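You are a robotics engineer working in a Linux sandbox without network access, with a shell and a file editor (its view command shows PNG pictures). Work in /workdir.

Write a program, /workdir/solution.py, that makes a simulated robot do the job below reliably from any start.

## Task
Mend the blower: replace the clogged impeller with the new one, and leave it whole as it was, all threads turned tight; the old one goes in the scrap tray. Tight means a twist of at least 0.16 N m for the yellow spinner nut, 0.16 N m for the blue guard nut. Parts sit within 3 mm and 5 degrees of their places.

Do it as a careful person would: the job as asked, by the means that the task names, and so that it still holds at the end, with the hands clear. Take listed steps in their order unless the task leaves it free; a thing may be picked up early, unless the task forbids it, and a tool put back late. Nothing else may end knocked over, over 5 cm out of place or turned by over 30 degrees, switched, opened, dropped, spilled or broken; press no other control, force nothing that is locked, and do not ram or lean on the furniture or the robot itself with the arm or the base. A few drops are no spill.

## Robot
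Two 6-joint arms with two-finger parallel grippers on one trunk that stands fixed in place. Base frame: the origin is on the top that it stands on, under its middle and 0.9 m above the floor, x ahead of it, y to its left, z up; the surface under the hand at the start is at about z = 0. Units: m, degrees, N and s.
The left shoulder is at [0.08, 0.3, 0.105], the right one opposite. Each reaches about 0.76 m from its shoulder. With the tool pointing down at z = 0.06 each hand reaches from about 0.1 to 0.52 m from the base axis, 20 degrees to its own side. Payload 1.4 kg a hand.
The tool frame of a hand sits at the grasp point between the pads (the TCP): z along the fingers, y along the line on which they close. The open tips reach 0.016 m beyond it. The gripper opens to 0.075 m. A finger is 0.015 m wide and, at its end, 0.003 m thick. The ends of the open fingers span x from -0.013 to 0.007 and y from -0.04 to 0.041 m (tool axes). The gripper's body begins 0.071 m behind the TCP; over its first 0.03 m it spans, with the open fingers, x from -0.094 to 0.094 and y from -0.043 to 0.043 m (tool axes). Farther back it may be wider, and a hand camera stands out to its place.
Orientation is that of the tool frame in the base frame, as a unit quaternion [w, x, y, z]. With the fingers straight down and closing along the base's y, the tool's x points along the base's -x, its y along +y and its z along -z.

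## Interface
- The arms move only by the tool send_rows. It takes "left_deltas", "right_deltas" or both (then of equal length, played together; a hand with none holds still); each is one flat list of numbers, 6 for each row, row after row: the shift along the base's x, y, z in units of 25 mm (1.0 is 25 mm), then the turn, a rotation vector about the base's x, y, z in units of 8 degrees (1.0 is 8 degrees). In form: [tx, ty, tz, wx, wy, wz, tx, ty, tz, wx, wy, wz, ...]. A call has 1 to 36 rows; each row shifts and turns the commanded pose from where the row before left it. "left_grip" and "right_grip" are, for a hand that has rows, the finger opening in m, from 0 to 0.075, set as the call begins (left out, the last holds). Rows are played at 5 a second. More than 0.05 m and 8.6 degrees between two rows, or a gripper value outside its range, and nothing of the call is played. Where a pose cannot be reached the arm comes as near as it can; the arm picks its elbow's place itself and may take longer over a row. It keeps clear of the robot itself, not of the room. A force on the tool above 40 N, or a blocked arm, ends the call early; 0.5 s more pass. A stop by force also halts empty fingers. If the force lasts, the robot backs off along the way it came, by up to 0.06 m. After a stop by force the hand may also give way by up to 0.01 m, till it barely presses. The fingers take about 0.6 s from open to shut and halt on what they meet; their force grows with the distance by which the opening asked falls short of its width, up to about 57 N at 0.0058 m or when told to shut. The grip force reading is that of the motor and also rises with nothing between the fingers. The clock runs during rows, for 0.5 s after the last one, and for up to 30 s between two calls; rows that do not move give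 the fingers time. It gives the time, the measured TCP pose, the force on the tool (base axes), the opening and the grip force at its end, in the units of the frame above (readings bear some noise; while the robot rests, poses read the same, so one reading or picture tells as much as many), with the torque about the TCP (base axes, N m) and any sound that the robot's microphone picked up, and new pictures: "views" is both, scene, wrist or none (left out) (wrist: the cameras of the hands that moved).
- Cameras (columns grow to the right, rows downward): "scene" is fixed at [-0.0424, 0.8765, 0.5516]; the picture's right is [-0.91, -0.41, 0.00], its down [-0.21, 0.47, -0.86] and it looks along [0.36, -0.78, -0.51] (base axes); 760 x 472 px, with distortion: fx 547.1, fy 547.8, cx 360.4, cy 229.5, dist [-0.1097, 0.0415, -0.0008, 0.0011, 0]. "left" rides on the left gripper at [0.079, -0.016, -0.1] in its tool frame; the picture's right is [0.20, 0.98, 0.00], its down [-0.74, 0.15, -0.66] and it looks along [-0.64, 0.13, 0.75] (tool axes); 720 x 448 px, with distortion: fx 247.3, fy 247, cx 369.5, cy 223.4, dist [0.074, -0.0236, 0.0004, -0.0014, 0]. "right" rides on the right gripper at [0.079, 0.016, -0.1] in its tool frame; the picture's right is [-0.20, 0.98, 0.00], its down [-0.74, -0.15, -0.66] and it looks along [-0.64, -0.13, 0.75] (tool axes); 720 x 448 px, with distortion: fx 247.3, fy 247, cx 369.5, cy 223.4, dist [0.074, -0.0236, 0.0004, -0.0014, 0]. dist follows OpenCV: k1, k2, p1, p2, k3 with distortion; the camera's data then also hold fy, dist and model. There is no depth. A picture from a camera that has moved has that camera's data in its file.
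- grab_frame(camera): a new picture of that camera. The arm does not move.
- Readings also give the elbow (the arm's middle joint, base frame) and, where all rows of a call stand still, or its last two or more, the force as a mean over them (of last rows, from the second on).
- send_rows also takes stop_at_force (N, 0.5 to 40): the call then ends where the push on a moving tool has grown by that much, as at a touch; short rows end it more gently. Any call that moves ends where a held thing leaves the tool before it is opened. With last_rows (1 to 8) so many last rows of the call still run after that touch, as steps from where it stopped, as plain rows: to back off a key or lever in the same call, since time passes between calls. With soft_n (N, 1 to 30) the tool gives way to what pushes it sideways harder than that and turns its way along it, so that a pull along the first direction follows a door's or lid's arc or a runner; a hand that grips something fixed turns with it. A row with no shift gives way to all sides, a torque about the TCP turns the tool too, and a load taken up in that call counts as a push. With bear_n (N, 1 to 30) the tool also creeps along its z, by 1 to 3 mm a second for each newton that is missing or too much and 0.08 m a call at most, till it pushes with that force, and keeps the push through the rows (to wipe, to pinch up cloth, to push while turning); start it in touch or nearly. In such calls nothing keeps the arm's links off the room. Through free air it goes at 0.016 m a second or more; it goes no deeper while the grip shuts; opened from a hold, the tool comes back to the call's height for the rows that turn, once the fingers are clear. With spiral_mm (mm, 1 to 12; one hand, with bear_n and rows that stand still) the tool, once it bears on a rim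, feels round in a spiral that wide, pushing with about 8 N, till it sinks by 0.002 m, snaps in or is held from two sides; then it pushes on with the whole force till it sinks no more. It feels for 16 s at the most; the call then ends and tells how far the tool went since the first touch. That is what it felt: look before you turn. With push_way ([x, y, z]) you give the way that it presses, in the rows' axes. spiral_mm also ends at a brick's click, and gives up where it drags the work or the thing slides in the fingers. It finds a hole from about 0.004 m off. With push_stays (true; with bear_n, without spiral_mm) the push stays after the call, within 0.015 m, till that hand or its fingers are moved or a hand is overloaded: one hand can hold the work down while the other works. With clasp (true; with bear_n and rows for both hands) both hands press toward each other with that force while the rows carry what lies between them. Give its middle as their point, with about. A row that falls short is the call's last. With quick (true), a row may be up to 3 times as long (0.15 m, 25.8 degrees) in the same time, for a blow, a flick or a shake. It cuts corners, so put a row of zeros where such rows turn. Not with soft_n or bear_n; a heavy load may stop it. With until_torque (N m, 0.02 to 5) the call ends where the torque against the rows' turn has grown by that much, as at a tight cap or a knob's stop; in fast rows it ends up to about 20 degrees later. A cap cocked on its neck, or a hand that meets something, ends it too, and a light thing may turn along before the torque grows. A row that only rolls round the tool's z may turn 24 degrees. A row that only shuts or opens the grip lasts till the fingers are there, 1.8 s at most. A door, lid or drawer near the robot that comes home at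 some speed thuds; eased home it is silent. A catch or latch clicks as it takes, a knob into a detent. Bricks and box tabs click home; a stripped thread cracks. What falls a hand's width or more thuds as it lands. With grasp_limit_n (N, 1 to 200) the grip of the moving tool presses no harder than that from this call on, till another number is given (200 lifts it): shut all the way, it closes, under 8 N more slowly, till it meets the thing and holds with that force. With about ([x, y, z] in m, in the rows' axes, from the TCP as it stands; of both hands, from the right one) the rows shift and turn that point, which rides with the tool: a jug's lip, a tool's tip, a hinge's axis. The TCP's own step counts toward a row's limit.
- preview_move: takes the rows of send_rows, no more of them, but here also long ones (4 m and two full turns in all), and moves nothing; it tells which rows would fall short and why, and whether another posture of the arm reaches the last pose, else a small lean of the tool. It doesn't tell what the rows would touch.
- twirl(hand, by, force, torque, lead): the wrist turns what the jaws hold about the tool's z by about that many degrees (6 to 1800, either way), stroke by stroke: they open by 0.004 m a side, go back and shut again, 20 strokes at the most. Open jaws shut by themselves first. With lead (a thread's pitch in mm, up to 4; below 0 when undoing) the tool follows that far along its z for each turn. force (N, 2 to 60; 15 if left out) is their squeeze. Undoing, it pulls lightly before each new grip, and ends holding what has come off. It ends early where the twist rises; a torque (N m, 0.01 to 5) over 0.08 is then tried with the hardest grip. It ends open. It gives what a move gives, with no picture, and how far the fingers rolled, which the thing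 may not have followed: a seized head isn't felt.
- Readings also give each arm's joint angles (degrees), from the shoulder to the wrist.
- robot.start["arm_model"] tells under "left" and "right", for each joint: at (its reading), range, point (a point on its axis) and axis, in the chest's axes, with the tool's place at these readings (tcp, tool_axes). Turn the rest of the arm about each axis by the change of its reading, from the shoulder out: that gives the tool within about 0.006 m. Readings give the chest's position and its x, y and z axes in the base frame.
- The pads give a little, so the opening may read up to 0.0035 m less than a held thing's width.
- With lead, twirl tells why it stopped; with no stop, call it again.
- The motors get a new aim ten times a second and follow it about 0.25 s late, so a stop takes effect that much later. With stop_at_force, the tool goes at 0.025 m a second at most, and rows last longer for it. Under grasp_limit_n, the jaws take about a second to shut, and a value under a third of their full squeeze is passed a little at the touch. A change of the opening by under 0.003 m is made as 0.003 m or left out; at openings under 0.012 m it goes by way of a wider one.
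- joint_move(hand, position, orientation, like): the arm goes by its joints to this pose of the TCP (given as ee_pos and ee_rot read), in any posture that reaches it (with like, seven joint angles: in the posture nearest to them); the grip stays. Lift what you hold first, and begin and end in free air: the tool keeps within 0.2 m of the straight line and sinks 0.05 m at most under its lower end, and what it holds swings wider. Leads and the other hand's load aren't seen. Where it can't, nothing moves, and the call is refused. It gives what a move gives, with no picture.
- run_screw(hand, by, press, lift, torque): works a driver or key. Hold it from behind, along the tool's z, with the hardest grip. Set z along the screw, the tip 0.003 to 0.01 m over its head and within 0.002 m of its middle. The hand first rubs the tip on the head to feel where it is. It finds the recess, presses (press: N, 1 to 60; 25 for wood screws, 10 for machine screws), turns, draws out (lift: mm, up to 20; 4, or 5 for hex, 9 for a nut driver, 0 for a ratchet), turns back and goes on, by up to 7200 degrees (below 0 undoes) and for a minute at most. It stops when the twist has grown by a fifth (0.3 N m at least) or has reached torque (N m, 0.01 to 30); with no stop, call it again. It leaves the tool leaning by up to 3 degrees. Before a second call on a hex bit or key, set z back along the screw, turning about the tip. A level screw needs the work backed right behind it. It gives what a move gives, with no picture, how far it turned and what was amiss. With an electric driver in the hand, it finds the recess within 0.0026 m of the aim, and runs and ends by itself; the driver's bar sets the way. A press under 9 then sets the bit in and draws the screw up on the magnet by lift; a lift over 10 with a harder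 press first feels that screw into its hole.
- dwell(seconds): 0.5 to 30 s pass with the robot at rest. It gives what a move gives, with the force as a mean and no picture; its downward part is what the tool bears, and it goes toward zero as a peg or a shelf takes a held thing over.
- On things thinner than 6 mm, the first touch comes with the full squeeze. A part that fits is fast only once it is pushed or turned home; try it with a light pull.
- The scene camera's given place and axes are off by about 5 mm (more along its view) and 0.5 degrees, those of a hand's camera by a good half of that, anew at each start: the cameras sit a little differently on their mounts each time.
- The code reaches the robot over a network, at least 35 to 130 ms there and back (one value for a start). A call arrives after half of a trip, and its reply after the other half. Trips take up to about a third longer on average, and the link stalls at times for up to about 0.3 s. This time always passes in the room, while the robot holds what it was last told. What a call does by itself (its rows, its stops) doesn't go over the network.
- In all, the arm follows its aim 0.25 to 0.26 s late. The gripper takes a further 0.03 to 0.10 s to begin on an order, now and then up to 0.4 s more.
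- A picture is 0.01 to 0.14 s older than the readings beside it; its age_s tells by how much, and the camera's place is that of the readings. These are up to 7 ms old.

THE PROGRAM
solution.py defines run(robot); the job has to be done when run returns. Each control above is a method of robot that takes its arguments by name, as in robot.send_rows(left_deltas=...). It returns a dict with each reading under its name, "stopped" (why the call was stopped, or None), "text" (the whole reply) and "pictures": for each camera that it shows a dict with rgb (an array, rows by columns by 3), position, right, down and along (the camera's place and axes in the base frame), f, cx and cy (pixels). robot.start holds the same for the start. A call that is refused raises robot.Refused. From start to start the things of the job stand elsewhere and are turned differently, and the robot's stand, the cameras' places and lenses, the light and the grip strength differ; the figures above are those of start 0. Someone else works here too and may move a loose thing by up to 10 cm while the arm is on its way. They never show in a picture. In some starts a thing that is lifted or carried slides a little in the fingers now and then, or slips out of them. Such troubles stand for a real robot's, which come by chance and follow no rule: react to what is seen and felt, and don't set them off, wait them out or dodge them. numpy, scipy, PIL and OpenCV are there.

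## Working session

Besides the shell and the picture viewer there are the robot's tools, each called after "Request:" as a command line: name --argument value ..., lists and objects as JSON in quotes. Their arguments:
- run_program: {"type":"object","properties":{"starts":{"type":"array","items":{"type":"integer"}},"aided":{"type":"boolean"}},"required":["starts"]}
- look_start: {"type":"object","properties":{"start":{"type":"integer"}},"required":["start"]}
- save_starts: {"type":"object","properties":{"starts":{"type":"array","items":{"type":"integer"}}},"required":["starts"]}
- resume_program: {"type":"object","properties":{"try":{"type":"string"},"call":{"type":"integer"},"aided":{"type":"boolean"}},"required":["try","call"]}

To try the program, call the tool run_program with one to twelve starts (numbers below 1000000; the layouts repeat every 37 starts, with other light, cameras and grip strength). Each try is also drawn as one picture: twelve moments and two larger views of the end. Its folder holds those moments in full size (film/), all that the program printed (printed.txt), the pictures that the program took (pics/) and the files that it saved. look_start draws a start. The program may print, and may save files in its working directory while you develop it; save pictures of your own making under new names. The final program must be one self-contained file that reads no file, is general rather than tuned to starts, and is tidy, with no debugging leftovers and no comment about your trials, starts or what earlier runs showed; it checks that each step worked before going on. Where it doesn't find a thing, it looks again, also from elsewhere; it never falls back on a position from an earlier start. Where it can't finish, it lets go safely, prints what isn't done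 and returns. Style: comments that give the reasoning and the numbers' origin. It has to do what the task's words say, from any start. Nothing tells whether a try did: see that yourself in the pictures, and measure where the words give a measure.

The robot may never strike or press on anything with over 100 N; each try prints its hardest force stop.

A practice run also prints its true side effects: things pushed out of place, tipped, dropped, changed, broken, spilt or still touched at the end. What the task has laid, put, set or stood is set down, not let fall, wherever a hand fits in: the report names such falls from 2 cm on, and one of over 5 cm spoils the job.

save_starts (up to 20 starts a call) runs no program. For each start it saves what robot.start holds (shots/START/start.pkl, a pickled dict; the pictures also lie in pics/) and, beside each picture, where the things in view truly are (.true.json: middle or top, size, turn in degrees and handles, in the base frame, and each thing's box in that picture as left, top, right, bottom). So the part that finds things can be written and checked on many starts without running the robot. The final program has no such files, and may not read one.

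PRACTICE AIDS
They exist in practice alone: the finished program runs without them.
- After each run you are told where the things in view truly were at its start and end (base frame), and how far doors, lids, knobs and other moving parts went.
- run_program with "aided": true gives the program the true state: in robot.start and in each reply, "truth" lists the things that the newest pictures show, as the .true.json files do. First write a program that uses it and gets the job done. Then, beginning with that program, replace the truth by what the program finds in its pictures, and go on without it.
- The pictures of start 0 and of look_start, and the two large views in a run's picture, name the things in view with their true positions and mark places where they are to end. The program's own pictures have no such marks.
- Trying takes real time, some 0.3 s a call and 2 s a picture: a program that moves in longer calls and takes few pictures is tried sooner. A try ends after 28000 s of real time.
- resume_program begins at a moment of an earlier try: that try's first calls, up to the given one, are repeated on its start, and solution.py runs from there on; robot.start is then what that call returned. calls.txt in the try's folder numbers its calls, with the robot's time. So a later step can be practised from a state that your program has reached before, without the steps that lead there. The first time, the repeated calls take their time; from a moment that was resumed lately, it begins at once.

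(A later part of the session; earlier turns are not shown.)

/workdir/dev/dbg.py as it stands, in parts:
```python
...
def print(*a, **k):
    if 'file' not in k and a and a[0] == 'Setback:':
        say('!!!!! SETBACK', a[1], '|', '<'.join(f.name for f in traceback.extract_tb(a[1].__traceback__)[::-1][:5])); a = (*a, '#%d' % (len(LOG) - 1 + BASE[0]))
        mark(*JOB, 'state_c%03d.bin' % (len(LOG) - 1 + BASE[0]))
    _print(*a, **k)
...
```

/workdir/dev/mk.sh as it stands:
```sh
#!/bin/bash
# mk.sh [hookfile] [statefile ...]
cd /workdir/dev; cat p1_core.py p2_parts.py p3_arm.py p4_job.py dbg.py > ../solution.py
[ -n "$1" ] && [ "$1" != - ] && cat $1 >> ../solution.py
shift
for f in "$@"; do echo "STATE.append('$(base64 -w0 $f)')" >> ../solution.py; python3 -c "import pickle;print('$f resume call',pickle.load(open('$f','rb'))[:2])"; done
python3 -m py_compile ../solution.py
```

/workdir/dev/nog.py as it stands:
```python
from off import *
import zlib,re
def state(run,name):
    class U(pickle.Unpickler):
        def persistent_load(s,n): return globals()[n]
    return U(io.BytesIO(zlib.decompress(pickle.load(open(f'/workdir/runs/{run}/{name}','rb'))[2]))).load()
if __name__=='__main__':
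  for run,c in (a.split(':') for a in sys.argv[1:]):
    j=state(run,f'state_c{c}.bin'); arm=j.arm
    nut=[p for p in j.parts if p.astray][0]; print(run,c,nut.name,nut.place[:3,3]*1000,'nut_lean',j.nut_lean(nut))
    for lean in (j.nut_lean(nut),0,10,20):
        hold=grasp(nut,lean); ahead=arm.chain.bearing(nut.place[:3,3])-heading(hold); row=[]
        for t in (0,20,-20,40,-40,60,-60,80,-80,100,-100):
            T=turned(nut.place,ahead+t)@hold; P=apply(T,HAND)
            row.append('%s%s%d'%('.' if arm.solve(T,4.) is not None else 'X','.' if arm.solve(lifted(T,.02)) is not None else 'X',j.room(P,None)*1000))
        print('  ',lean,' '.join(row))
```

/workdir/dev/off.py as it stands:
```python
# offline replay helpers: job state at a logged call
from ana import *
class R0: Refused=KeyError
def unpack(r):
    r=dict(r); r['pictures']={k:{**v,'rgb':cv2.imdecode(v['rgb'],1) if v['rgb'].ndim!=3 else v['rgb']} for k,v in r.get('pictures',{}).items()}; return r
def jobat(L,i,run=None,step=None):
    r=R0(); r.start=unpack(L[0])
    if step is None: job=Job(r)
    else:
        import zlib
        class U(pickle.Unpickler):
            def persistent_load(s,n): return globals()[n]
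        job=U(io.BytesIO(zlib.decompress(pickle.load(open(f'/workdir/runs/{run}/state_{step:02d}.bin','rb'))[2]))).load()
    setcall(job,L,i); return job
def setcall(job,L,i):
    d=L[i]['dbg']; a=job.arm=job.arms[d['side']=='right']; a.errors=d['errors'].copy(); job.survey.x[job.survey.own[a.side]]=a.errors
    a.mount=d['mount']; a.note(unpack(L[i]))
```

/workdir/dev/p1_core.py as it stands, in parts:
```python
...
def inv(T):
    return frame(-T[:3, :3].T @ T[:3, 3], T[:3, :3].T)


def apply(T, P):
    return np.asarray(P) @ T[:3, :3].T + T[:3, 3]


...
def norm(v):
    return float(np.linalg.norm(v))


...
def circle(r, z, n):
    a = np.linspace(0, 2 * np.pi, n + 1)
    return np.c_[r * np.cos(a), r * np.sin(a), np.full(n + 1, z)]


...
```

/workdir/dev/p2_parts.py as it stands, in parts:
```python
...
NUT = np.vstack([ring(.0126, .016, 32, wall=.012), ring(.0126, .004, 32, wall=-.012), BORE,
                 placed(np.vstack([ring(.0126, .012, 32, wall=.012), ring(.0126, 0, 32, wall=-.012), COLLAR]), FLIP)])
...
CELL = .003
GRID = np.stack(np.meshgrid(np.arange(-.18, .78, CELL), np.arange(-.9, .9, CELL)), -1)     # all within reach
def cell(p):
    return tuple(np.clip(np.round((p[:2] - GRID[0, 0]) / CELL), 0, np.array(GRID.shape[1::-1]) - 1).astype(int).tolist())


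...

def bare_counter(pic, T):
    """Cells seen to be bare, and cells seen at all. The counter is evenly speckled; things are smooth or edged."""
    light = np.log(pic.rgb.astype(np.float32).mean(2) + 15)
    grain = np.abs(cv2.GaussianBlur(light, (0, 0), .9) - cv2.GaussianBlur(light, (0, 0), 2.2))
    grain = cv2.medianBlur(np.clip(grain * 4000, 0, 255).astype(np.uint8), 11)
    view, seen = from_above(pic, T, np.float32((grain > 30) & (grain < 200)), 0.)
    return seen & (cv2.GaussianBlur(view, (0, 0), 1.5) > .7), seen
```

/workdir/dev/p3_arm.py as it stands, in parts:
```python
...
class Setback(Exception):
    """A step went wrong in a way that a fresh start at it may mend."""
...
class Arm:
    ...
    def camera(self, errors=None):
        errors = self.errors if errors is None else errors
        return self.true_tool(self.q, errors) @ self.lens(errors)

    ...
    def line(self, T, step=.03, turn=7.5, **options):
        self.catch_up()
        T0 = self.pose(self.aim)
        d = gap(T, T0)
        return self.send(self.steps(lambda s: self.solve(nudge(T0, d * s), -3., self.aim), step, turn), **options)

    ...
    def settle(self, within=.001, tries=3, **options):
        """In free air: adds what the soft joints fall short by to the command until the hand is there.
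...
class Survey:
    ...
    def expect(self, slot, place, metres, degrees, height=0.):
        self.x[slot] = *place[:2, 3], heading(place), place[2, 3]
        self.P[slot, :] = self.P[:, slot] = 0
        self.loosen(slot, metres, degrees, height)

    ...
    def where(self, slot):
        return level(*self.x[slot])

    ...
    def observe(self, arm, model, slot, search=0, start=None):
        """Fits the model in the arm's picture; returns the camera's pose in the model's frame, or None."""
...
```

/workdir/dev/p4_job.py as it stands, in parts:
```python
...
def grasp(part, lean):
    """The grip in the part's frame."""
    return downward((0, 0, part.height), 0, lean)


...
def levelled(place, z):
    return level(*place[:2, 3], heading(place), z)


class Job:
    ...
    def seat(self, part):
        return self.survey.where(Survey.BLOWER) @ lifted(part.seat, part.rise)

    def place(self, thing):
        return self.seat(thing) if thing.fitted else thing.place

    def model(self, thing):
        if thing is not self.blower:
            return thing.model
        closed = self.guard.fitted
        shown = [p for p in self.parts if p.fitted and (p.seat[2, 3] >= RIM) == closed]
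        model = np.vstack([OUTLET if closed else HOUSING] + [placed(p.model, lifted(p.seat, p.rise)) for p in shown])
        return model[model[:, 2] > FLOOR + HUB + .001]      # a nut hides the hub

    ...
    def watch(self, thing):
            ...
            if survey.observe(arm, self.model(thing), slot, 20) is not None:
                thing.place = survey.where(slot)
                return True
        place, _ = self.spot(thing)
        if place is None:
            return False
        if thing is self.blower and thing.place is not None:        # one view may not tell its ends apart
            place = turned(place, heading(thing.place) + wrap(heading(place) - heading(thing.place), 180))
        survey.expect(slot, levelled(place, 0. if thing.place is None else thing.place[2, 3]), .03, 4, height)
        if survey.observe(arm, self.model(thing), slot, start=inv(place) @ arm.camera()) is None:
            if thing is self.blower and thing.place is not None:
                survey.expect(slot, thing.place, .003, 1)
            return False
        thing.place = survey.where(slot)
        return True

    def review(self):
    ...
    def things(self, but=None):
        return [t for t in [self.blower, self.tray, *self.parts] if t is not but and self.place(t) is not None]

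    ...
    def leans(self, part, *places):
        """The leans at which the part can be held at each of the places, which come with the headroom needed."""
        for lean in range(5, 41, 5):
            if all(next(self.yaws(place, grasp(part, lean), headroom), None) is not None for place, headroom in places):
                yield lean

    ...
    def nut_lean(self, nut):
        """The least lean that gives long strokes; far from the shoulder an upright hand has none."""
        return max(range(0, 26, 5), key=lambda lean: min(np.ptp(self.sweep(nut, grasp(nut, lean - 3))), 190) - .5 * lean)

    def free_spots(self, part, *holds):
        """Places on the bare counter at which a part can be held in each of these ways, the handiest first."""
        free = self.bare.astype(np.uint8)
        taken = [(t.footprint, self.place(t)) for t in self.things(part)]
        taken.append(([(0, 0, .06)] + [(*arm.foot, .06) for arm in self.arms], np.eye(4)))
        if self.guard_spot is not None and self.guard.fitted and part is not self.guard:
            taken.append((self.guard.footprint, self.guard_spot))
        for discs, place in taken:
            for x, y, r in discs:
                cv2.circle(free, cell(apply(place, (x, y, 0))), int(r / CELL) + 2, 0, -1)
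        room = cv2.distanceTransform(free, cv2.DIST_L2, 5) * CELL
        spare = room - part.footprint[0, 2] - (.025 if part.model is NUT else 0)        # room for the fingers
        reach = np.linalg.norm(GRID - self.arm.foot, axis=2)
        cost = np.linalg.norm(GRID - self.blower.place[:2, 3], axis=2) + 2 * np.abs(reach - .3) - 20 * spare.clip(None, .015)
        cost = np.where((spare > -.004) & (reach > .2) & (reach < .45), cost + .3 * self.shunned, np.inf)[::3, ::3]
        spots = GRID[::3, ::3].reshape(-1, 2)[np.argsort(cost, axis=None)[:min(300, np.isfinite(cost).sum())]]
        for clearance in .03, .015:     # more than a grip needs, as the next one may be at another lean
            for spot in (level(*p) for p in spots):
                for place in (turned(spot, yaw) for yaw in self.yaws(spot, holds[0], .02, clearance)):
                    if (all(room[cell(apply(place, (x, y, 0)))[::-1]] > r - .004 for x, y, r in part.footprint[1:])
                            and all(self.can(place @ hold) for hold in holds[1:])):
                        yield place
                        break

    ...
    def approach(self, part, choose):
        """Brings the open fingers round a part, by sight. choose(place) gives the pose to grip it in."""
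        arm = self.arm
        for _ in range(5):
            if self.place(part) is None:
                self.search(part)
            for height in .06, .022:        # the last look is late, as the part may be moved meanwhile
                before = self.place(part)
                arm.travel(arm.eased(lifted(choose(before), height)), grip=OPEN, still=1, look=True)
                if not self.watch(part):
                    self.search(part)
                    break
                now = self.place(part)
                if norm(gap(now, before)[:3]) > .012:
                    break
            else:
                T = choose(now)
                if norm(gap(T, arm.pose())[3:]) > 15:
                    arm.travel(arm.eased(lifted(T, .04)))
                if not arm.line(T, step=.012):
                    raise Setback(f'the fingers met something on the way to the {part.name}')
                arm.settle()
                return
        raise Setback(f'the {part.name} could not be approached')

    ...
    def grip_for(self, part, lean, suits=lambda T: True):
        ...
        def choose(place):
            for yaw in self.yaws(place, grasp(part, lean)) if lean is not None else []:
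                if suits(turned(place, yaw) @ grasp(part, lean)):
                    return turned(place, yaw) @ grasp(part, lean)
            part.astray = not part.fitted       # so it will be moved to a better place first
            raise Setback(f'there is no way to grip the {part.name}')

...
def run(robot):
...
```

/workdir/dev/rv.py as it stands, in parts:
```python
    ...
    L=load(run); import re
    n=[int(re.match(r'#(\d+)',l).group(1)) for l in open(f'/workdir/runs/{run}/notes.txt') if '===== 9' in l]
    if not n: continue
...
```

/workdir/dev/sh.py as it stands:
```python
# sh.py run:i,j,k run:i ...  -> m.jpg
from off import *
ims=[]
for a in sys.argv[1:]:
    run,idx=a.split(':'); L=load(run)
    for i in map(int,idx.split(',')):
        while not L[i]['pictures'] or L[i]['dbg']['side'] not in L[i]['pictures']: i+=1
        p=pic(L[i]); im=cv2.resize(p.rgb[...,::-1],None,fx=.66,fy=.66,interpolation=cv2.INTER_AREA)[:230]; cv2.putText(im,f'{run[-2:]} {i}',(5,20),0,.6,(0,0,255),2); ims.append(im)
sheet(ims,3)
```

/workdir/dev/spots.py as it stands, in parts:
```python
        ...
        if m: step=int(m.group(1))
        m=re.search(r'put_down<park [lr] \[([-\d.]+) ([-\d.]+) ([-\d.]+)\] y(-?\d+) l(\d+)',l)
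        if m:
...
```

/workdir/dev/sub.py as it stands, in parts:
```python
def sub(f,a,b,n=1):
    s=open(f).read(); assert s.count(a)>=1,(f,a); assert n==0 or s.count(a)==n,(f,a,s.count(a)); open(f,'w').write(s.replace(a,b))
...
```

```bash
cd /workdir/dev; cat dbg.py | head -125
```

```text
# ======== dev harness
import pickle, traceback, time, zlib, base64
LOG = []
NOTES = open('notes.txt', 'w')
np.set_printoptions(linewidth=250, suppress=True, precision=4)
BASE = [0]
def say(*a):
    print('#%d t=%.0f' % (len(LOG) - 1 + BASE[0], LOG[-1]['clock']), *a, file=NOTES, flush=True)
def pack(r):
    r = dict(r); r['pictures'] = {k: {**v, 'rgb': cv2.imencode('.png', v['rgb'])[1]} for k, v in r.get('pictures', {}).items()}
    return r
class Rec:
    def __init__(s, robot):
        s.robot = robot; s.start = robot.start; s.Refused = robot.Refused; LOG.append(pack(robot.start))
    def __getattr__(s, name):
        def f(**k):
            r = getattr(s.robot, name)(**k); e = pack(r); e['call'] = (name, k); LOG.append(e); return r
        return f
def extra(r):
    std = ('clock', 'left_', 'right_', 'chest', 'left joints', 'right joints', 'truth', 'stops so far')
    return ' | '.join(l for l in r.get('text', '').split('\n') if l and not l.startswith(std))
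MM = [1000, 1000, 1000, 1, 1, 1]
def v1(v): return '[' + ' '.join('%.1f' % x for x in v) + ']'
def truth(r, name): return [t for t in r.get('truth', []) if name in t['name'] and 'centre' in t]
def caller():
    import sys
    f, n = sys._getframe(2), []
    while f and len(n) < 3:
        c = f.f_code.co_name
        if c not in ('send', 'note', 'f', 'w', 'run', 'attempt', 'look', 'line', 'swing', '<lambda>'): n.append(c)
        f = f.f_back
    return '<'.join(n[:2])
_note = Arm.note
def note(s, reply):
    _note(s, reply)
    LOG[-1]['dbg'] = dict(side=s.side, q=s.q, sent=getattr(s, 'sent', None), aim=getattr(s, 'aim', None), bias=s.bias, errors=s.errors, mount=s.mount, pose=s.pose(), tcp=s.tcp, held=s.held if s.load else None, load=s.load and s.load.name)
    if hasattr(s, 'aim'):
        a = s; say(caller(), a.side[0], v1(a.pose()[:3, 3] * 1000), 'y%.0f l%.0f' % (heading(a.pose()), np.degrees(np.arccos(min(1, -a.pose()[2, 2])))), 'miss', v1(gap(a.pose(), a.pose(a.aim)) * MM), 'F', v1(a.force), 'Mz %.2f' % a.moment[2], 'w%.1f' % (a.width * 1000), 'P' if a.picture else '', extra(a.reply))
Arm.note = note
def wrapm(cls, name, after):
    g = getattr(cls, name)
    def w(s, *a, **k):
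        r = g(s, *a, **k); after(s, r, *a, **k); return r
    setattr(cls, name, w)
LAST = [0, 0, np.zeros(6)]
_fit = fit_view
def fit_view(pic, M, prior, *a, **k):
    r = _fit(pic, M, prior, *a, **k); LAST[:] = r[2], r[3], gap(r[0], prior); return r
def last(s): return 'share %.2f n %d ' % tuple(LAST[:2]) + v1(LAST[2] * MM)
def o1(s, T, arm, model, slot, *a, **k):
    LOG[-1].setdefault('fits', []).append((model, T, s.x.copy(), slot))
    say('     obs', 'ok' if T is not None else 'FAIL', last(s), v1(s.x[slot] * [1000, 1000, 1, 1000]))
wrapm(Survey, 'observe', o1)
wrapm(Survey, 'observe_fingers', lambda s, r, arm: say('     fingers', r, last(s), 'err', v1(arm.errors * ([1] * 6 + [1000] * 6 + [1] * 3))))
def tr(j, thing, P):
    name = {'blower': 'yellow' if j.yellow.fitted else 'spare', 'blue nut': 'blue', 'yellow nut': 'yellow', 'guard': 'inlet'}.get(thing.name, thing.name)
    t = truth(j.arm.reply, name)
    if not t or P is None: return ''
    t = min(t, key=lambda t: norm(np.array(t['centre'][:2]) - P[:2, 3]))
    c = apply(P, (0, 0, t['size'][2] / 2)) if name != 'spare' else apply(P, (0, .0105, .064))
    return 'est-truth ' + v1((c - t['centre']) * 1000) + ' yaw %.0f/%.0f tilt %s' % (heading(P), t['yaw'], t['tilt'])
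wrapm(Job, 'spot', lambda j, r, thing, *a: say('     spot', thing.name, None if r[0] is None else v1(np.r_[r[0][:2, 3] * 1000, heading(r[0])]), '%.2f' % r[1], tr(j, thing, r[0])))
wrapm(Job, 'spot_astray', lambda j, r, thing: say('     astray', thing.name, lie(r[0]), '%.2f' % r[1], tr(j, thing, r[0])))
def lie(r): return None if r is None else v1(np.r_[r[:3, 3] * 1000, tilt(r), pointing(r)])
wrapm(Job, 'follow', lambda j, r, p: say('     astray follow', r, lie(p.place), tr(j, p, p.place)))
wrapm(Job, 'watch', lambda j, r, thing, **k: say('     watch', thing.name, r, tr(j, j.blower if thing.fitted else thing, (j.blower if thing.fitted else thing).place)))
def o2(j, r):
    a = j.arm; P = a.pose() @ a.held; LOG[-1]['held'] = a.held
    say('     held', last(j.survey), 'to seat', v1(gap(P, j.survey.where(Survey.BLOWER) @ a.load.seat) * MM), 'tilt %.1f' % np.degrees(np.arccos(min(1, P[2, 2]))), tr(j, a.load, P))
wrapm(Job, 'see_held', o2)
wrapm(Job, 'is_free', lambda j, r, nut: say('     is_free', r, 'rise %.2f' % (nut.rise * 1000)))
def freeze(job):
    keep = [(a.robot, a.reply, a.picture) for a in job.arms]
    for a in job.arms: a.robot = a.reply = a.picture = None
    fl, job.failures = job.failures, None
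    class P(pickle.Pickler):
        def persistent_id(s, o):
            if isinstance(o, type) and o.__name__ in globals() and o is globals()[o.__name__] and o.__module__ == Job.__module__: return o.__name__
            if isinstance(o, np.ndarray): return next((n for n in ('NUT', 'GUARD', 'IMPELLER', 'TRAY') if globals()[n] is o), None)
    import io; f = io.BytesIO(); P(f).dump(job)
    for a, k in zip(job.arms, keep): a.robot, a.reply, a.picture = k
    job.failures = fl
    return zlib.compress(f.getvalue())
def thaw(data, robot):
    class U(pickle.Unpickler):
        def persistent_load(s, n): return globals()[n]
    import io; job = U(io.BytesIO(zlib.decompress(data))).load()
    for a in job.arms: a.robot = robot; a.reply = robot.start
    job.failures = Setback, robot.Refused
    return job
STATE = []
JOB = []
def mark(job, i, name=None):
    JOB[:] = job, i
    open(name or 'state_%02d.bin' % i, 'wb').write(pickle.dumps((i, len(LOG) - 1 + BASE[0], freeze(job))))
def hook(job, i): pass
_print = print
def print(*a, **k):
    if 'file' not in k and a and a[0] == 'Setback:':
        say('!!!!! SETBACK', a[1], '|', '<'.join(f.name for f in traceback.extract_tb(a[1].__traceback__)[::-1][:5])); a = (*a, '#%d' % (len(LOG) - 1 + BASE[0]))
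        mark(*JOB, 'state_c%03d.bin' % (len(LOG) - 1 + BASE[0]))
    _print(*a, **k)
def run(robot):
    i = -1
    try:
        robot = Rec(robot); first = 0
        if STATE:
            cands = [(a, b, thaw(c, robot)) for a, b, c in (pickle.loads(base64.b64decode(s)) for s in STATE)]
            first, BASE[0], job = min(cands, key=lambda c: sum(norm(a.tcp[:3, 3] - robot.start[a.side + '_ee_pos']) for a in c[2].arms))
        else: job = Job(robot)
        for i, (what, f) in list(enumerate(job.steps()))[first:]:
            mark(job, i); say('=====', i, what)
            if hook(job, i): break
            if not job.attempt(f):
                print('NOT DONE', what); job.give_up(); break
        say('===== end'); print('ended at step', i, LOG[-1]['clock'])
    except Exception: say(traceback.format_exc()); print('step', i, traceback.format_exc()[-150:])
    finally: pickle.dump(LOG, open('log.pkl', 'wb'))
```

```bash
cd /workdir/dev; cat > maps.py <<'E'
from nog import *
import glob
def draw(run):
    j=state(run,'state_06.bin')
    im=np.where(j.bare[...,None],255,90).astype(np.uint8).repeat(3,2)
    for t in j.things():
        for x,y,r in t.footprint: cv2.circle(im,cell(apply(j.place(t),(x,y,0))),int(r/CELL),(0,0,255) if t.model is NUT else (0,150,0),1)
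    for a in j.arms: cv2.circle(im,cell([*a.foot,0]),17,(255,0,0),1)
    pr=open(f'/workdir/runs/{run}/notes.txt').read()
    for m in re.finditer(r'put_down<park [lr] \[([-\d.]+) ([-\d.]+) ([-\d.]+)\] y(-?\d+) l(\d+)',pr):
        x,y,z,yaw,l=map(float,m.groups()); p=np.array([x,y,0])/1000
        cv2.line(im,cell(p),cell(p+.085*np.array([np.cos(np.radians(yaw)),np.sin(np.radians(yaw)),0])),(255,0,255),1)
    im=im[::-1,::-1].transpose(1,0,2)[:,:]
    im=np.ascontiguousarray(im); c=int(300-j.arm.foot[1]/CELL)
    im=im[30:,max(0,c-170):c+170]
    cv2.putText(im,run[-8:],(2,14),0,.5,(0,255,255),1)
    return im
ims=[draw(r) for r in sys.argv[1:]]
while len(ims)%4: ims.append(ims[0]*0)
cv2.imwrite('m.jpg',np.vstack([np.hstack(ims[i:i+4]) for i in range(0,len(ims),4)]))
E
python3 maps.py $(cd ../runs; ls -d 034_* )
```

```text
(no output)
```

View /workdir/dev/m.jpg

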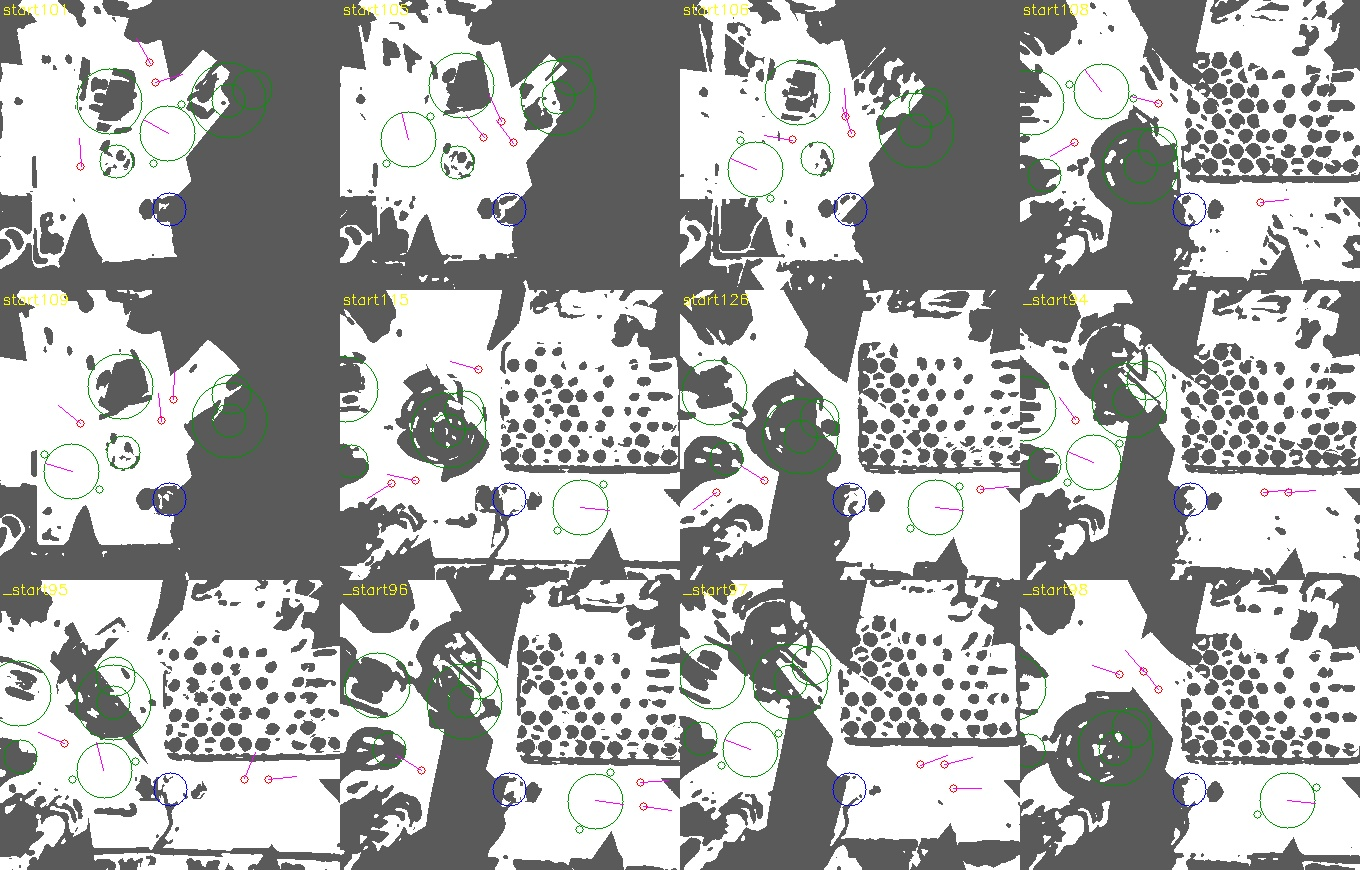

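```bash
cd /workdir/dev; mkdir -p bak5; cp p?_*.py bak5/; sed -n '/^def cell/,/^def /p' p2_parts.py p1_core.py; cat sub.py; cat off.py | head -30
python3 - <<'E'
from sub import *
f='p4_job.py'
sub(f,'''        free = self.bare.astype(np.uint8)
        taken = ''','''        covered = np.zeros(self.bare.shape, np.uint8)
        taken = ''')
sub(f,'''cv2.circle(free, cell(apply(place, (x, y, 0))), int(r / CELL) + 2, 0, -1)
        room = cv2.distanceTransform(free, cv2.DIST_L2, 5) * CELL
''','''cv2.circle(covered, cell(apply(place, (x, y, 0))), int(r / CELL) + 2, 1, -1)
        room = depth(self.bare & (covered == 0))
''')
sub(f,'''        cost = np.where((spare > -.004)''','''        # The hand juts out beyond what it holds: keep it from any large patch that may be some tall thing.
        berth = depth(depth(~self.bare & (covered == 0)) < .025) - .025
        outer = (GRID + .06 * (GRID - self.arm.foot) / reach[..., None] - GRID[0, 0]) / CELL
        cost += 6 * (.07 - cv2.remap(berth, outer.astype(np.float32), None, cv2.INTER_NEAREST)).clip(0, .05)
        cost = np.where((spare > -.004)''')
sub('p2_parts.py','''def bare_counter(''','''def depth(cells):
    """How far each cell of the grid lies inside the given ones."""
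    return cv2.distanceTransform(np.uint8(cells), cv2.DIST_L2, 5) * CELL


def bare_counter(''')
E
cat > maps2.py <<'E'
from nog import *
import glob
from multiprocessing import Pool
def draw(run):
    j=state(run,'state_02.bin'); arm=j.arm
    pr=open(f'/workdir/runs/{run}/notes.txt').read()
    j.guard_spot=next(j.free_spots(j.guard,grasp(j.guard,10)),None)
    new=[]
    for p in (*j.blue,j.guard,j.yellow):
        lean=j.nut_lean(p) if p.model is NUT else next(j.leans(p,(j.seat(p),.025)))
        p.fitted=False; arm.load=p
        p.place=next(j.free_spots(p,grasp(p,lean)),None); arm.load=None
        if p.place is None: print(run,'no room',p.name); continue
        j.shunned+=np.linalg.norm(GRID-p.place[:2,3],axis=2)<.05
        new.append(p.place)
    im=np.where(j.bare[...,None],255,90).astype(np.uint8).repeat(3,2)
    for t in j.things():
        for x,y,r in t.footprint: cv2.circle(im,cell(apply(j.place(t),(x,y,0))),int(r/CELL),(0,0,255) if t.model is NUT else (0,150,0),1)
    for a in j.arms: cv2.circle(im,cell([*a.foot,0]),17,(255,0,0),1)
    for P in new: cv2.line(im,cell(P[:3,3]),cell(apply(P,(.085,0,0))),(0,0,255),2)
    for m in re.finditer(r'put_down<park [lr] \[([-\d.]+) ([-\d.]+) ([-\d.]+)\] y(-?\d+) l(\d+)',pr):
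        x,y,z,yaw,l=map(float,m.groups()); p=np.array([x,y,0])/1000
        cv2.circle(im,cell(p),3,(255,100,0),-1)
    im=np.ascontiguousarray(im[::-1,::-1].transpose(1,0,2)); c=int(300-j.arm.foot[1]/CELL)
    im=im[50:,max(0,c-170):c+170]
    cv2.putText(im,run[-8:],(2,14),0,.5,(0,255,255),1)
    print(run,[np.round(P[:2,3],2).tolist() for P in new])
    return im
ims=Pool(4).map(draw,sys.argv[1:])
while len(ims)%4: ims.append(ims[0]*0)
cv2.imwrite('m.jpg',np.vstack([np.hstack(ims[i:i+4]) for i in range(0,len(ims),4)]))
E
./mk.sh -; time python3 maps2.py $(cd ../runs; ls -d 034_* 032_start92 032_start85 032_start89 032_start78)
```

```text
def cell(p):
    return tuple(np.clip(np.round((p[:2] - GRID[0, 0]) / CELL), 0, np.array(GRID.shape[1::-1]) - 1).astype(int).tolist())


def from_above(pic, T, image, z):
def sub(f,a,b,n=1):
    s=open(f).read(); assert s.count(a)>=1,(f,a); assert n==0 or s.count(a)==n,(f,a,s.count(a)); open(f,'w').write(s.replace(a,b))
def between(f,a,b,new):
    s=open(f).read(); i=s.index(a); j=s.index(b,i); open(f,'w').write(s[:i]+new+s[j:])
# offline replay helpers: job state at a logged call
from ana import *
class R0: Refused=KeyError
def unpack(r):
    r=dict(r); r['pictures']={k:{**v,'rgb':cv2.imdecode(v['rgb'],1) if v['rgb'].ndim!=3 else v['rgb']} for k,v in r.get('pictures',{}).items()}; return r
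def jobat(L,i,run=None,step=None):
    r=R0(); r.start=unpack(L[0])
    if step is None: job=Job(r)
    else:
        import zlib
        class U(pickle.Unpickler):
            def persistent_load(s,n): return globals()[n]
        job=U(io.BytesIO(zlib.decompress(pickle.load(open(f'/workdir/runs/{run}/state_{step:02d}.bin','rb'))[2]))).load()
    setcall(job,L,i); return job
def setcall(job,L,i):
    d=L[i]['dbg']; a=job.arm=job.arms[d['side']=='right']; a.errors=d['errors'].copy(); job.survey.x[job.survey.own[a.side]]=a.errors
    a.mount=d['mount']; a.note(unpack(L[i]))
032_start85 [[0.19, 0.02], [0.24, 0.07], [0.12, -0.11], [0.08, -0.59]]
034_start101 [[0.19, 0.57], [0.26, 0.59], [0.28, 0.32], [0.12, 0.53]]
034_start108 [[0.26, 0.05], [0.38, -0.21], [0.41, -0.04], [0.08, -0.51]]
034_start115 [[0.12, -0.02], [0.11, 0.05], [0.04, -0.51], [0.44, -0.22]]
034_start94 [[0.08, -0.59], [0.08, -0.52], [0.19, 0.0], [0.32, 0.05]]
034_start95 [[0.09, -0.59], [0.02, -0.59], [0.15, -0.01], [0.09, -0.52]]
034_start97 [[0.14, -0.58], [0.06, -0.61], [0.18, 0.0], [0.14, -0.51]]
032_start92 [[0.38, 0.35], [0.24, 0.41], [0.23, 0.66], [0.32, 0.37]]
034_start106 [[0.34, 0.32], [0.29, 0.3], [0.18, 0.59], [0.27, 0.48]]
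034_start98 [[0.36, -0.21], [0.41, -0.16], [0.03, -0.59], [0.41, -0.09]]
032_start78 [[0.12, -0.02], [0.14, 0.05], [0.04, -0.58], [0.45, -0.19]]
034_start105 [[0.32, 0.32], [0.26, 0.29], [0.27, 0.6], [0.28, 0.38]]
034_start109 [[0.32, 0.3], [0.28, 0.35], [0.14, 0.59], [0.29, 0.57]]
034_start126 [[0.12, -0.04], [0.09, -0.69], [0.04, -0.56], [-0.02, -0.71]]
032_start89 [[0.12, -0.04], [0.42, -0.23], [0.04, -0.58], [0.07, 0.1]]
034_start96 [[0.12, -0.04], [-0.02, -0.72], [0.03, -0.56], [0.08, -0.69]]
real	0m37.746s
user	0m47.620s
sys	0m9.561s
```

View /workdir/dev/m.jpg

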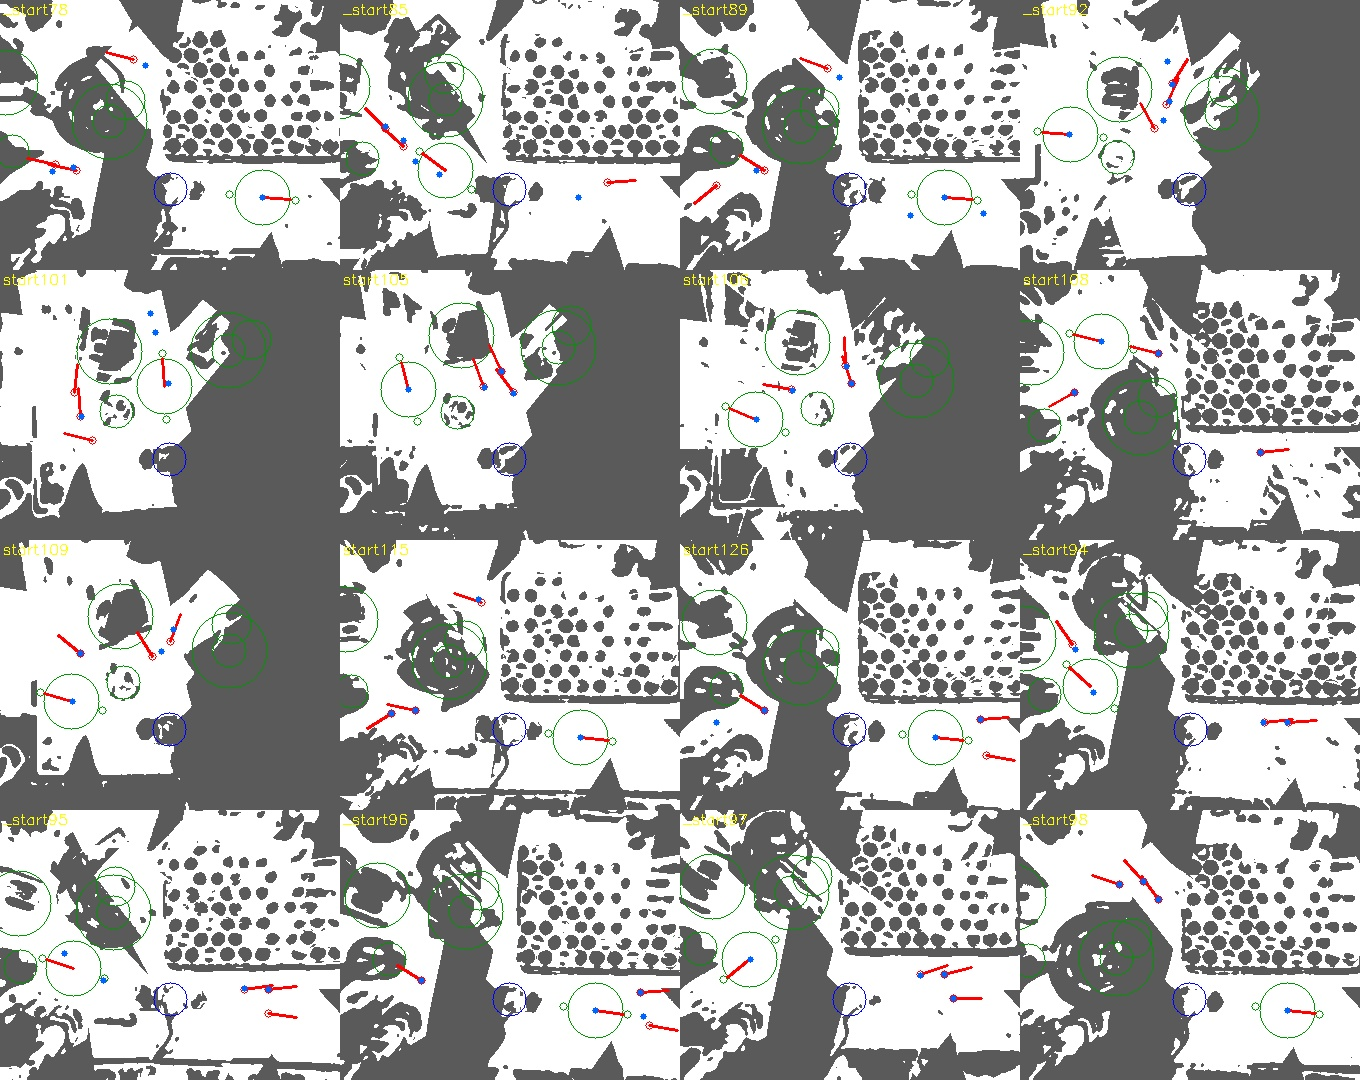

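```bash
cd /workdir/dev; python3 - <<'E'
from sub import *
f='p4_job.py'
sub(f,'''        survey.expect(slot, levelled(place, 0. if thing.place is None else thing.place[2, 3]), .03, 4, height)
        if survey.observe(arm, self.model(thing), slot, start=inv(place) @ arm.camera()) is None:
            if thing is self.blower and thing.place is not None:
                survey.expect(slot, thing.place, .003, 1)
            return False
        thing.place = survey.where(slot)
        return True
''','''        # A felt height is false if it was the hand that touched something, so the counter's level is tried too.
        for z in [0.] if thing.place is None else [thing.place[2, 3], 0.]:
            survey.expect(slot, levelled(place, z), .03, 4, height)
            if survey.observe(arm, self.model(thing), slot, start=inv(place) @ arm.camera()) is not None:
                thing.place = survey.where(slot)
                return True
        if thing is self.blower and thing.place is not None:
            survey.expect(slot, thing.place, .003, 1)
        return False
''')
sub(f,'''                if not arm.line(T, step=.012):
                    raise Setback(f'the fingers met something on the way to the {part.name}')
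                arm.settle()
                return
        raise''','''                if arm.line(T, step=.012):
                    return arm.settle()
                break
        part.astray = not part.fitted       # so it will be moved to a better place first
        raise''')
sub(f,'''            part.astray = not part.fitted       # so it will be moved to a better place first
            raise Setback(f'there is no way''','''            part.astray = not part.fitted
            raise Setback(f'there is no way''')
E
ls ../runs/034_start98/film | tail -4; python3 - <<'E'
import cv2,numpy as np
ims=[]
for s in (98,106,108,109):
    im=cv2.imread(f'/workdir/runs/034_start{s}/film.png'); print(im.shape); ims.append(im)
h=ims[0].shape[0]
cv2.imwrite('/workdir/dev/m.jpg',np.vstack([im[int(h*.6):] for im in ims]))
E
```

```text
08_723s.png
09_850s.png
10_997s.png
11_1130s.png
(1000, 1280, 3)
(1000, 1280, 3)
(1000, 1280, 3)
(1000, 1280, 3)
```

View /workdir/dev/m.jpg

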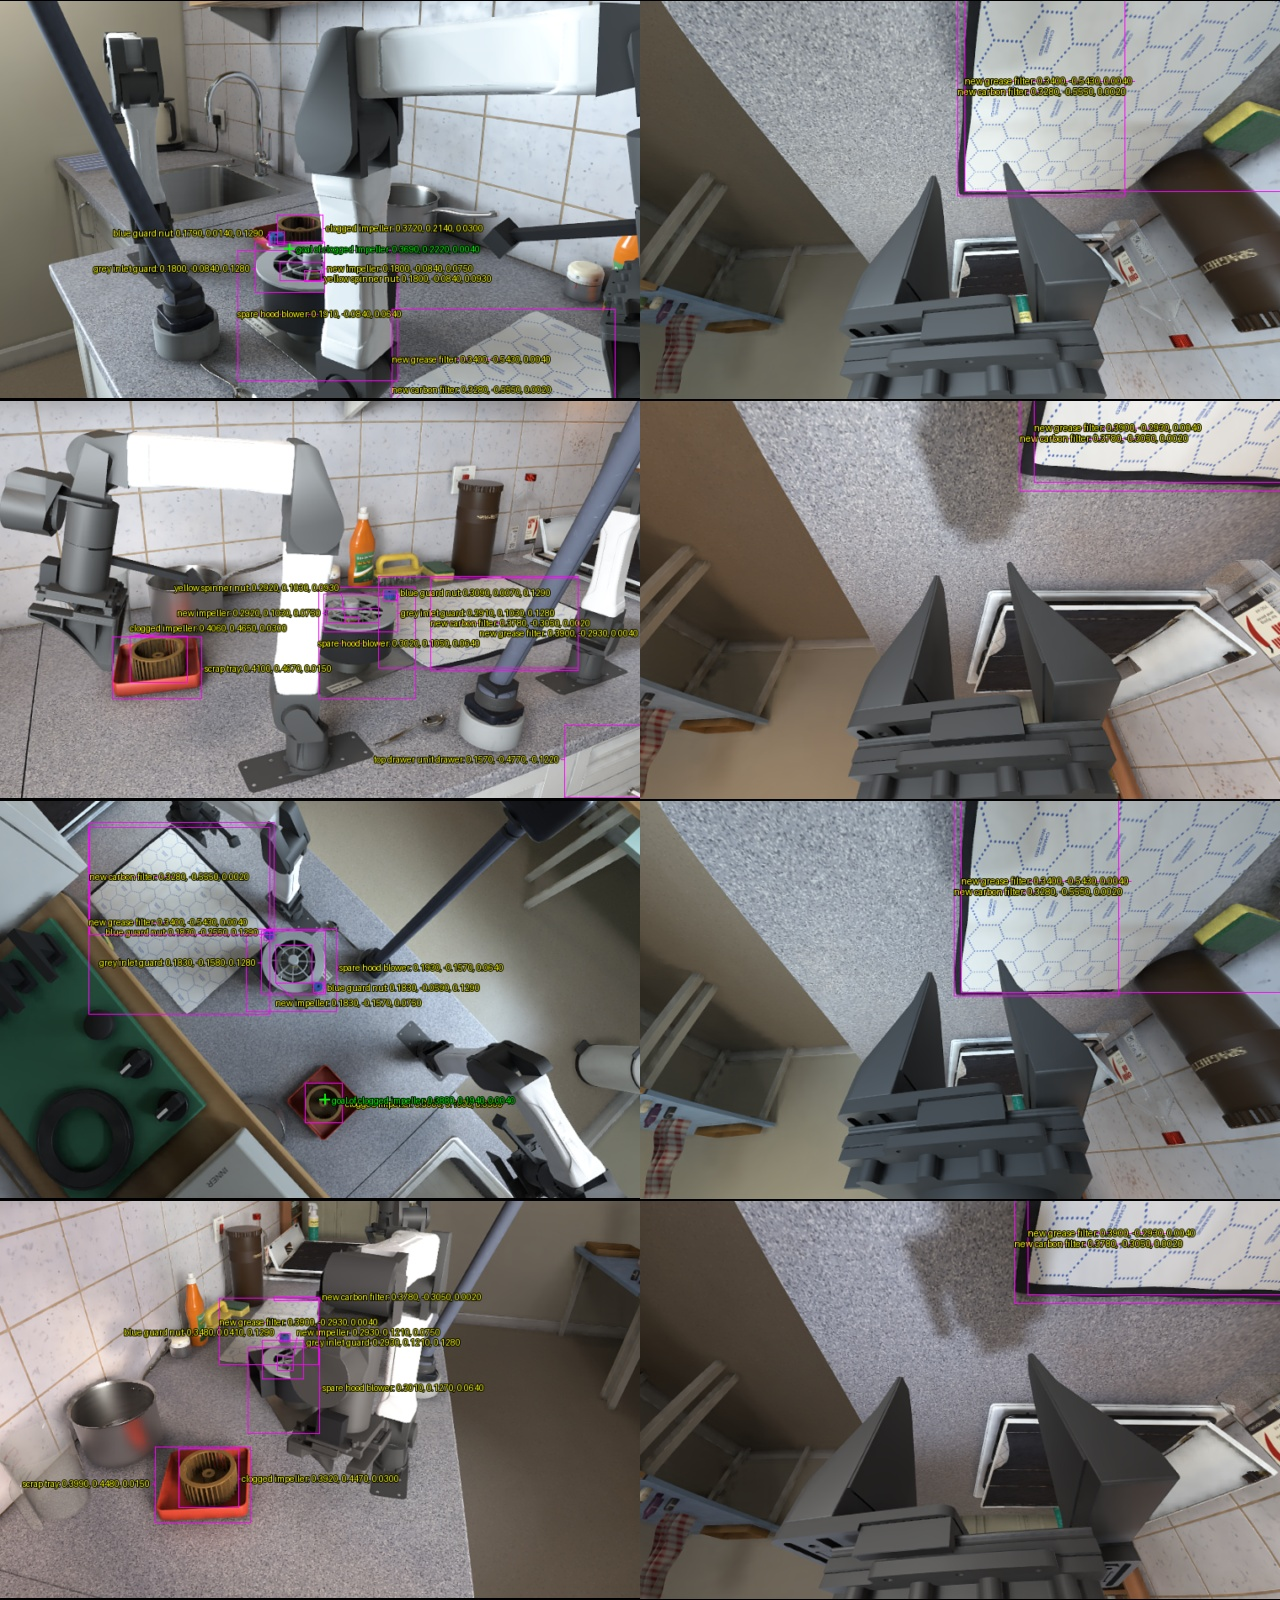

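```bash
cd /workdir/dev; cat tw.py | head -20; python3 tw.py 034 2>&1 | tail -14 | cut -c1-200; for s in 98 106 108 109; do echo -n "034_start$s:"; grep -E 'let_go<screw_on.* P' ../runs/034_start$s/notes.txt | sed -E 's/#([0-9]+).*/\1/' | paste -sd,; done > /tmp/l; python3 sh.py $(cat /tmp/l)
```

```text
import re,glob,sys
for f in sorted(glob.glob('/workdir/runs/03[01]_*/notes.txt')+glob.glob('/workdir/runs/02[6-9]_*/notes.txt')):
    seqs=[]; cur=None; free=[]
    for l in open(f):
        m=re.search(r'Mz (-?[\d.]+)',l)
        if not m: continue
        if 'stroke<tighten' in l:
            if cur is None: cur=[]; seqs.append(cur)
            cur.append(int(round(float(m.group(1))*100)))
        else:
            cur=None
            if 'stroke<screw_on' in l: free.append(float(m.group(1)))
    if seqs: print(f.split('/')[3][:11], ' | '.join(' '.join(map(str,s)) for s in seqs if max(s)>15)[:200])
030_start26 9 14 12 18 27 25 30 37 40 52 | 8 15 15 19 15 21 27 36 35 44 23 30 25 -2 1 36 45 | 11 18 | 1 1 17 19 19 23 27 39 35 37 43 44
030_start28 10 12 14 18 34 39 38 48 | 17 28 31 38 55 | 11 11 16 21 23 23 29 29 42 46
030_start29 27 19 26 31 40 40 49 | 7 13 18 26 30 31 29 36 45 | 12 11 13 21 22 30 32 35 37 44
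030_start30 7 9 22 19 25 28 32 40 52 | 5 14 16 16 20 26 24 27 32 25 14 1 30 42 37 51 | 8 11 14 17 21 30 25 34 38 46
030_start33 9 15 12 21 20 29 31 37 44 | 7 11 18 17 29 24 34 38 39 49 | 12 13 28 | 19 22 20 25 18 4 22 35 31 38 40 46
030_start36 13 16 22 29 27 28 44 35 53 | 5 3 10 12 18 28 33 34 41 43 | 11 12 23 17 23 | 18 19 10 13 22 27 37 47
030_start38 10 14 18 25 20 30 24 16 4 22 35 34 43 50 | 7 12 14 18 24 25 36 34 37 53 | 8 11 17 21 20 28 29 34 32 42 44
030_start40 12 9 16 14 17 26 32 42 46 | 6 14 13 20 16 28 36 39 35 48 | 8 10 10 16 16 20 25 30 31 33 40 41
031_start46 12 15 19 28 21 25 32 35 46 | 6 14 13 17 18 27 26 28 26 17 4 18 29 36 42 51 | 5 10 16 18 | 20 17 5 3 20 39 29 22 39 39 44
031_start49 16 27 33 35 36 40 45 | 12 20 15 19 34 42 26 21 5 -5 18 48 75
031_start50 18 16 19 23 33 34 46 37
```

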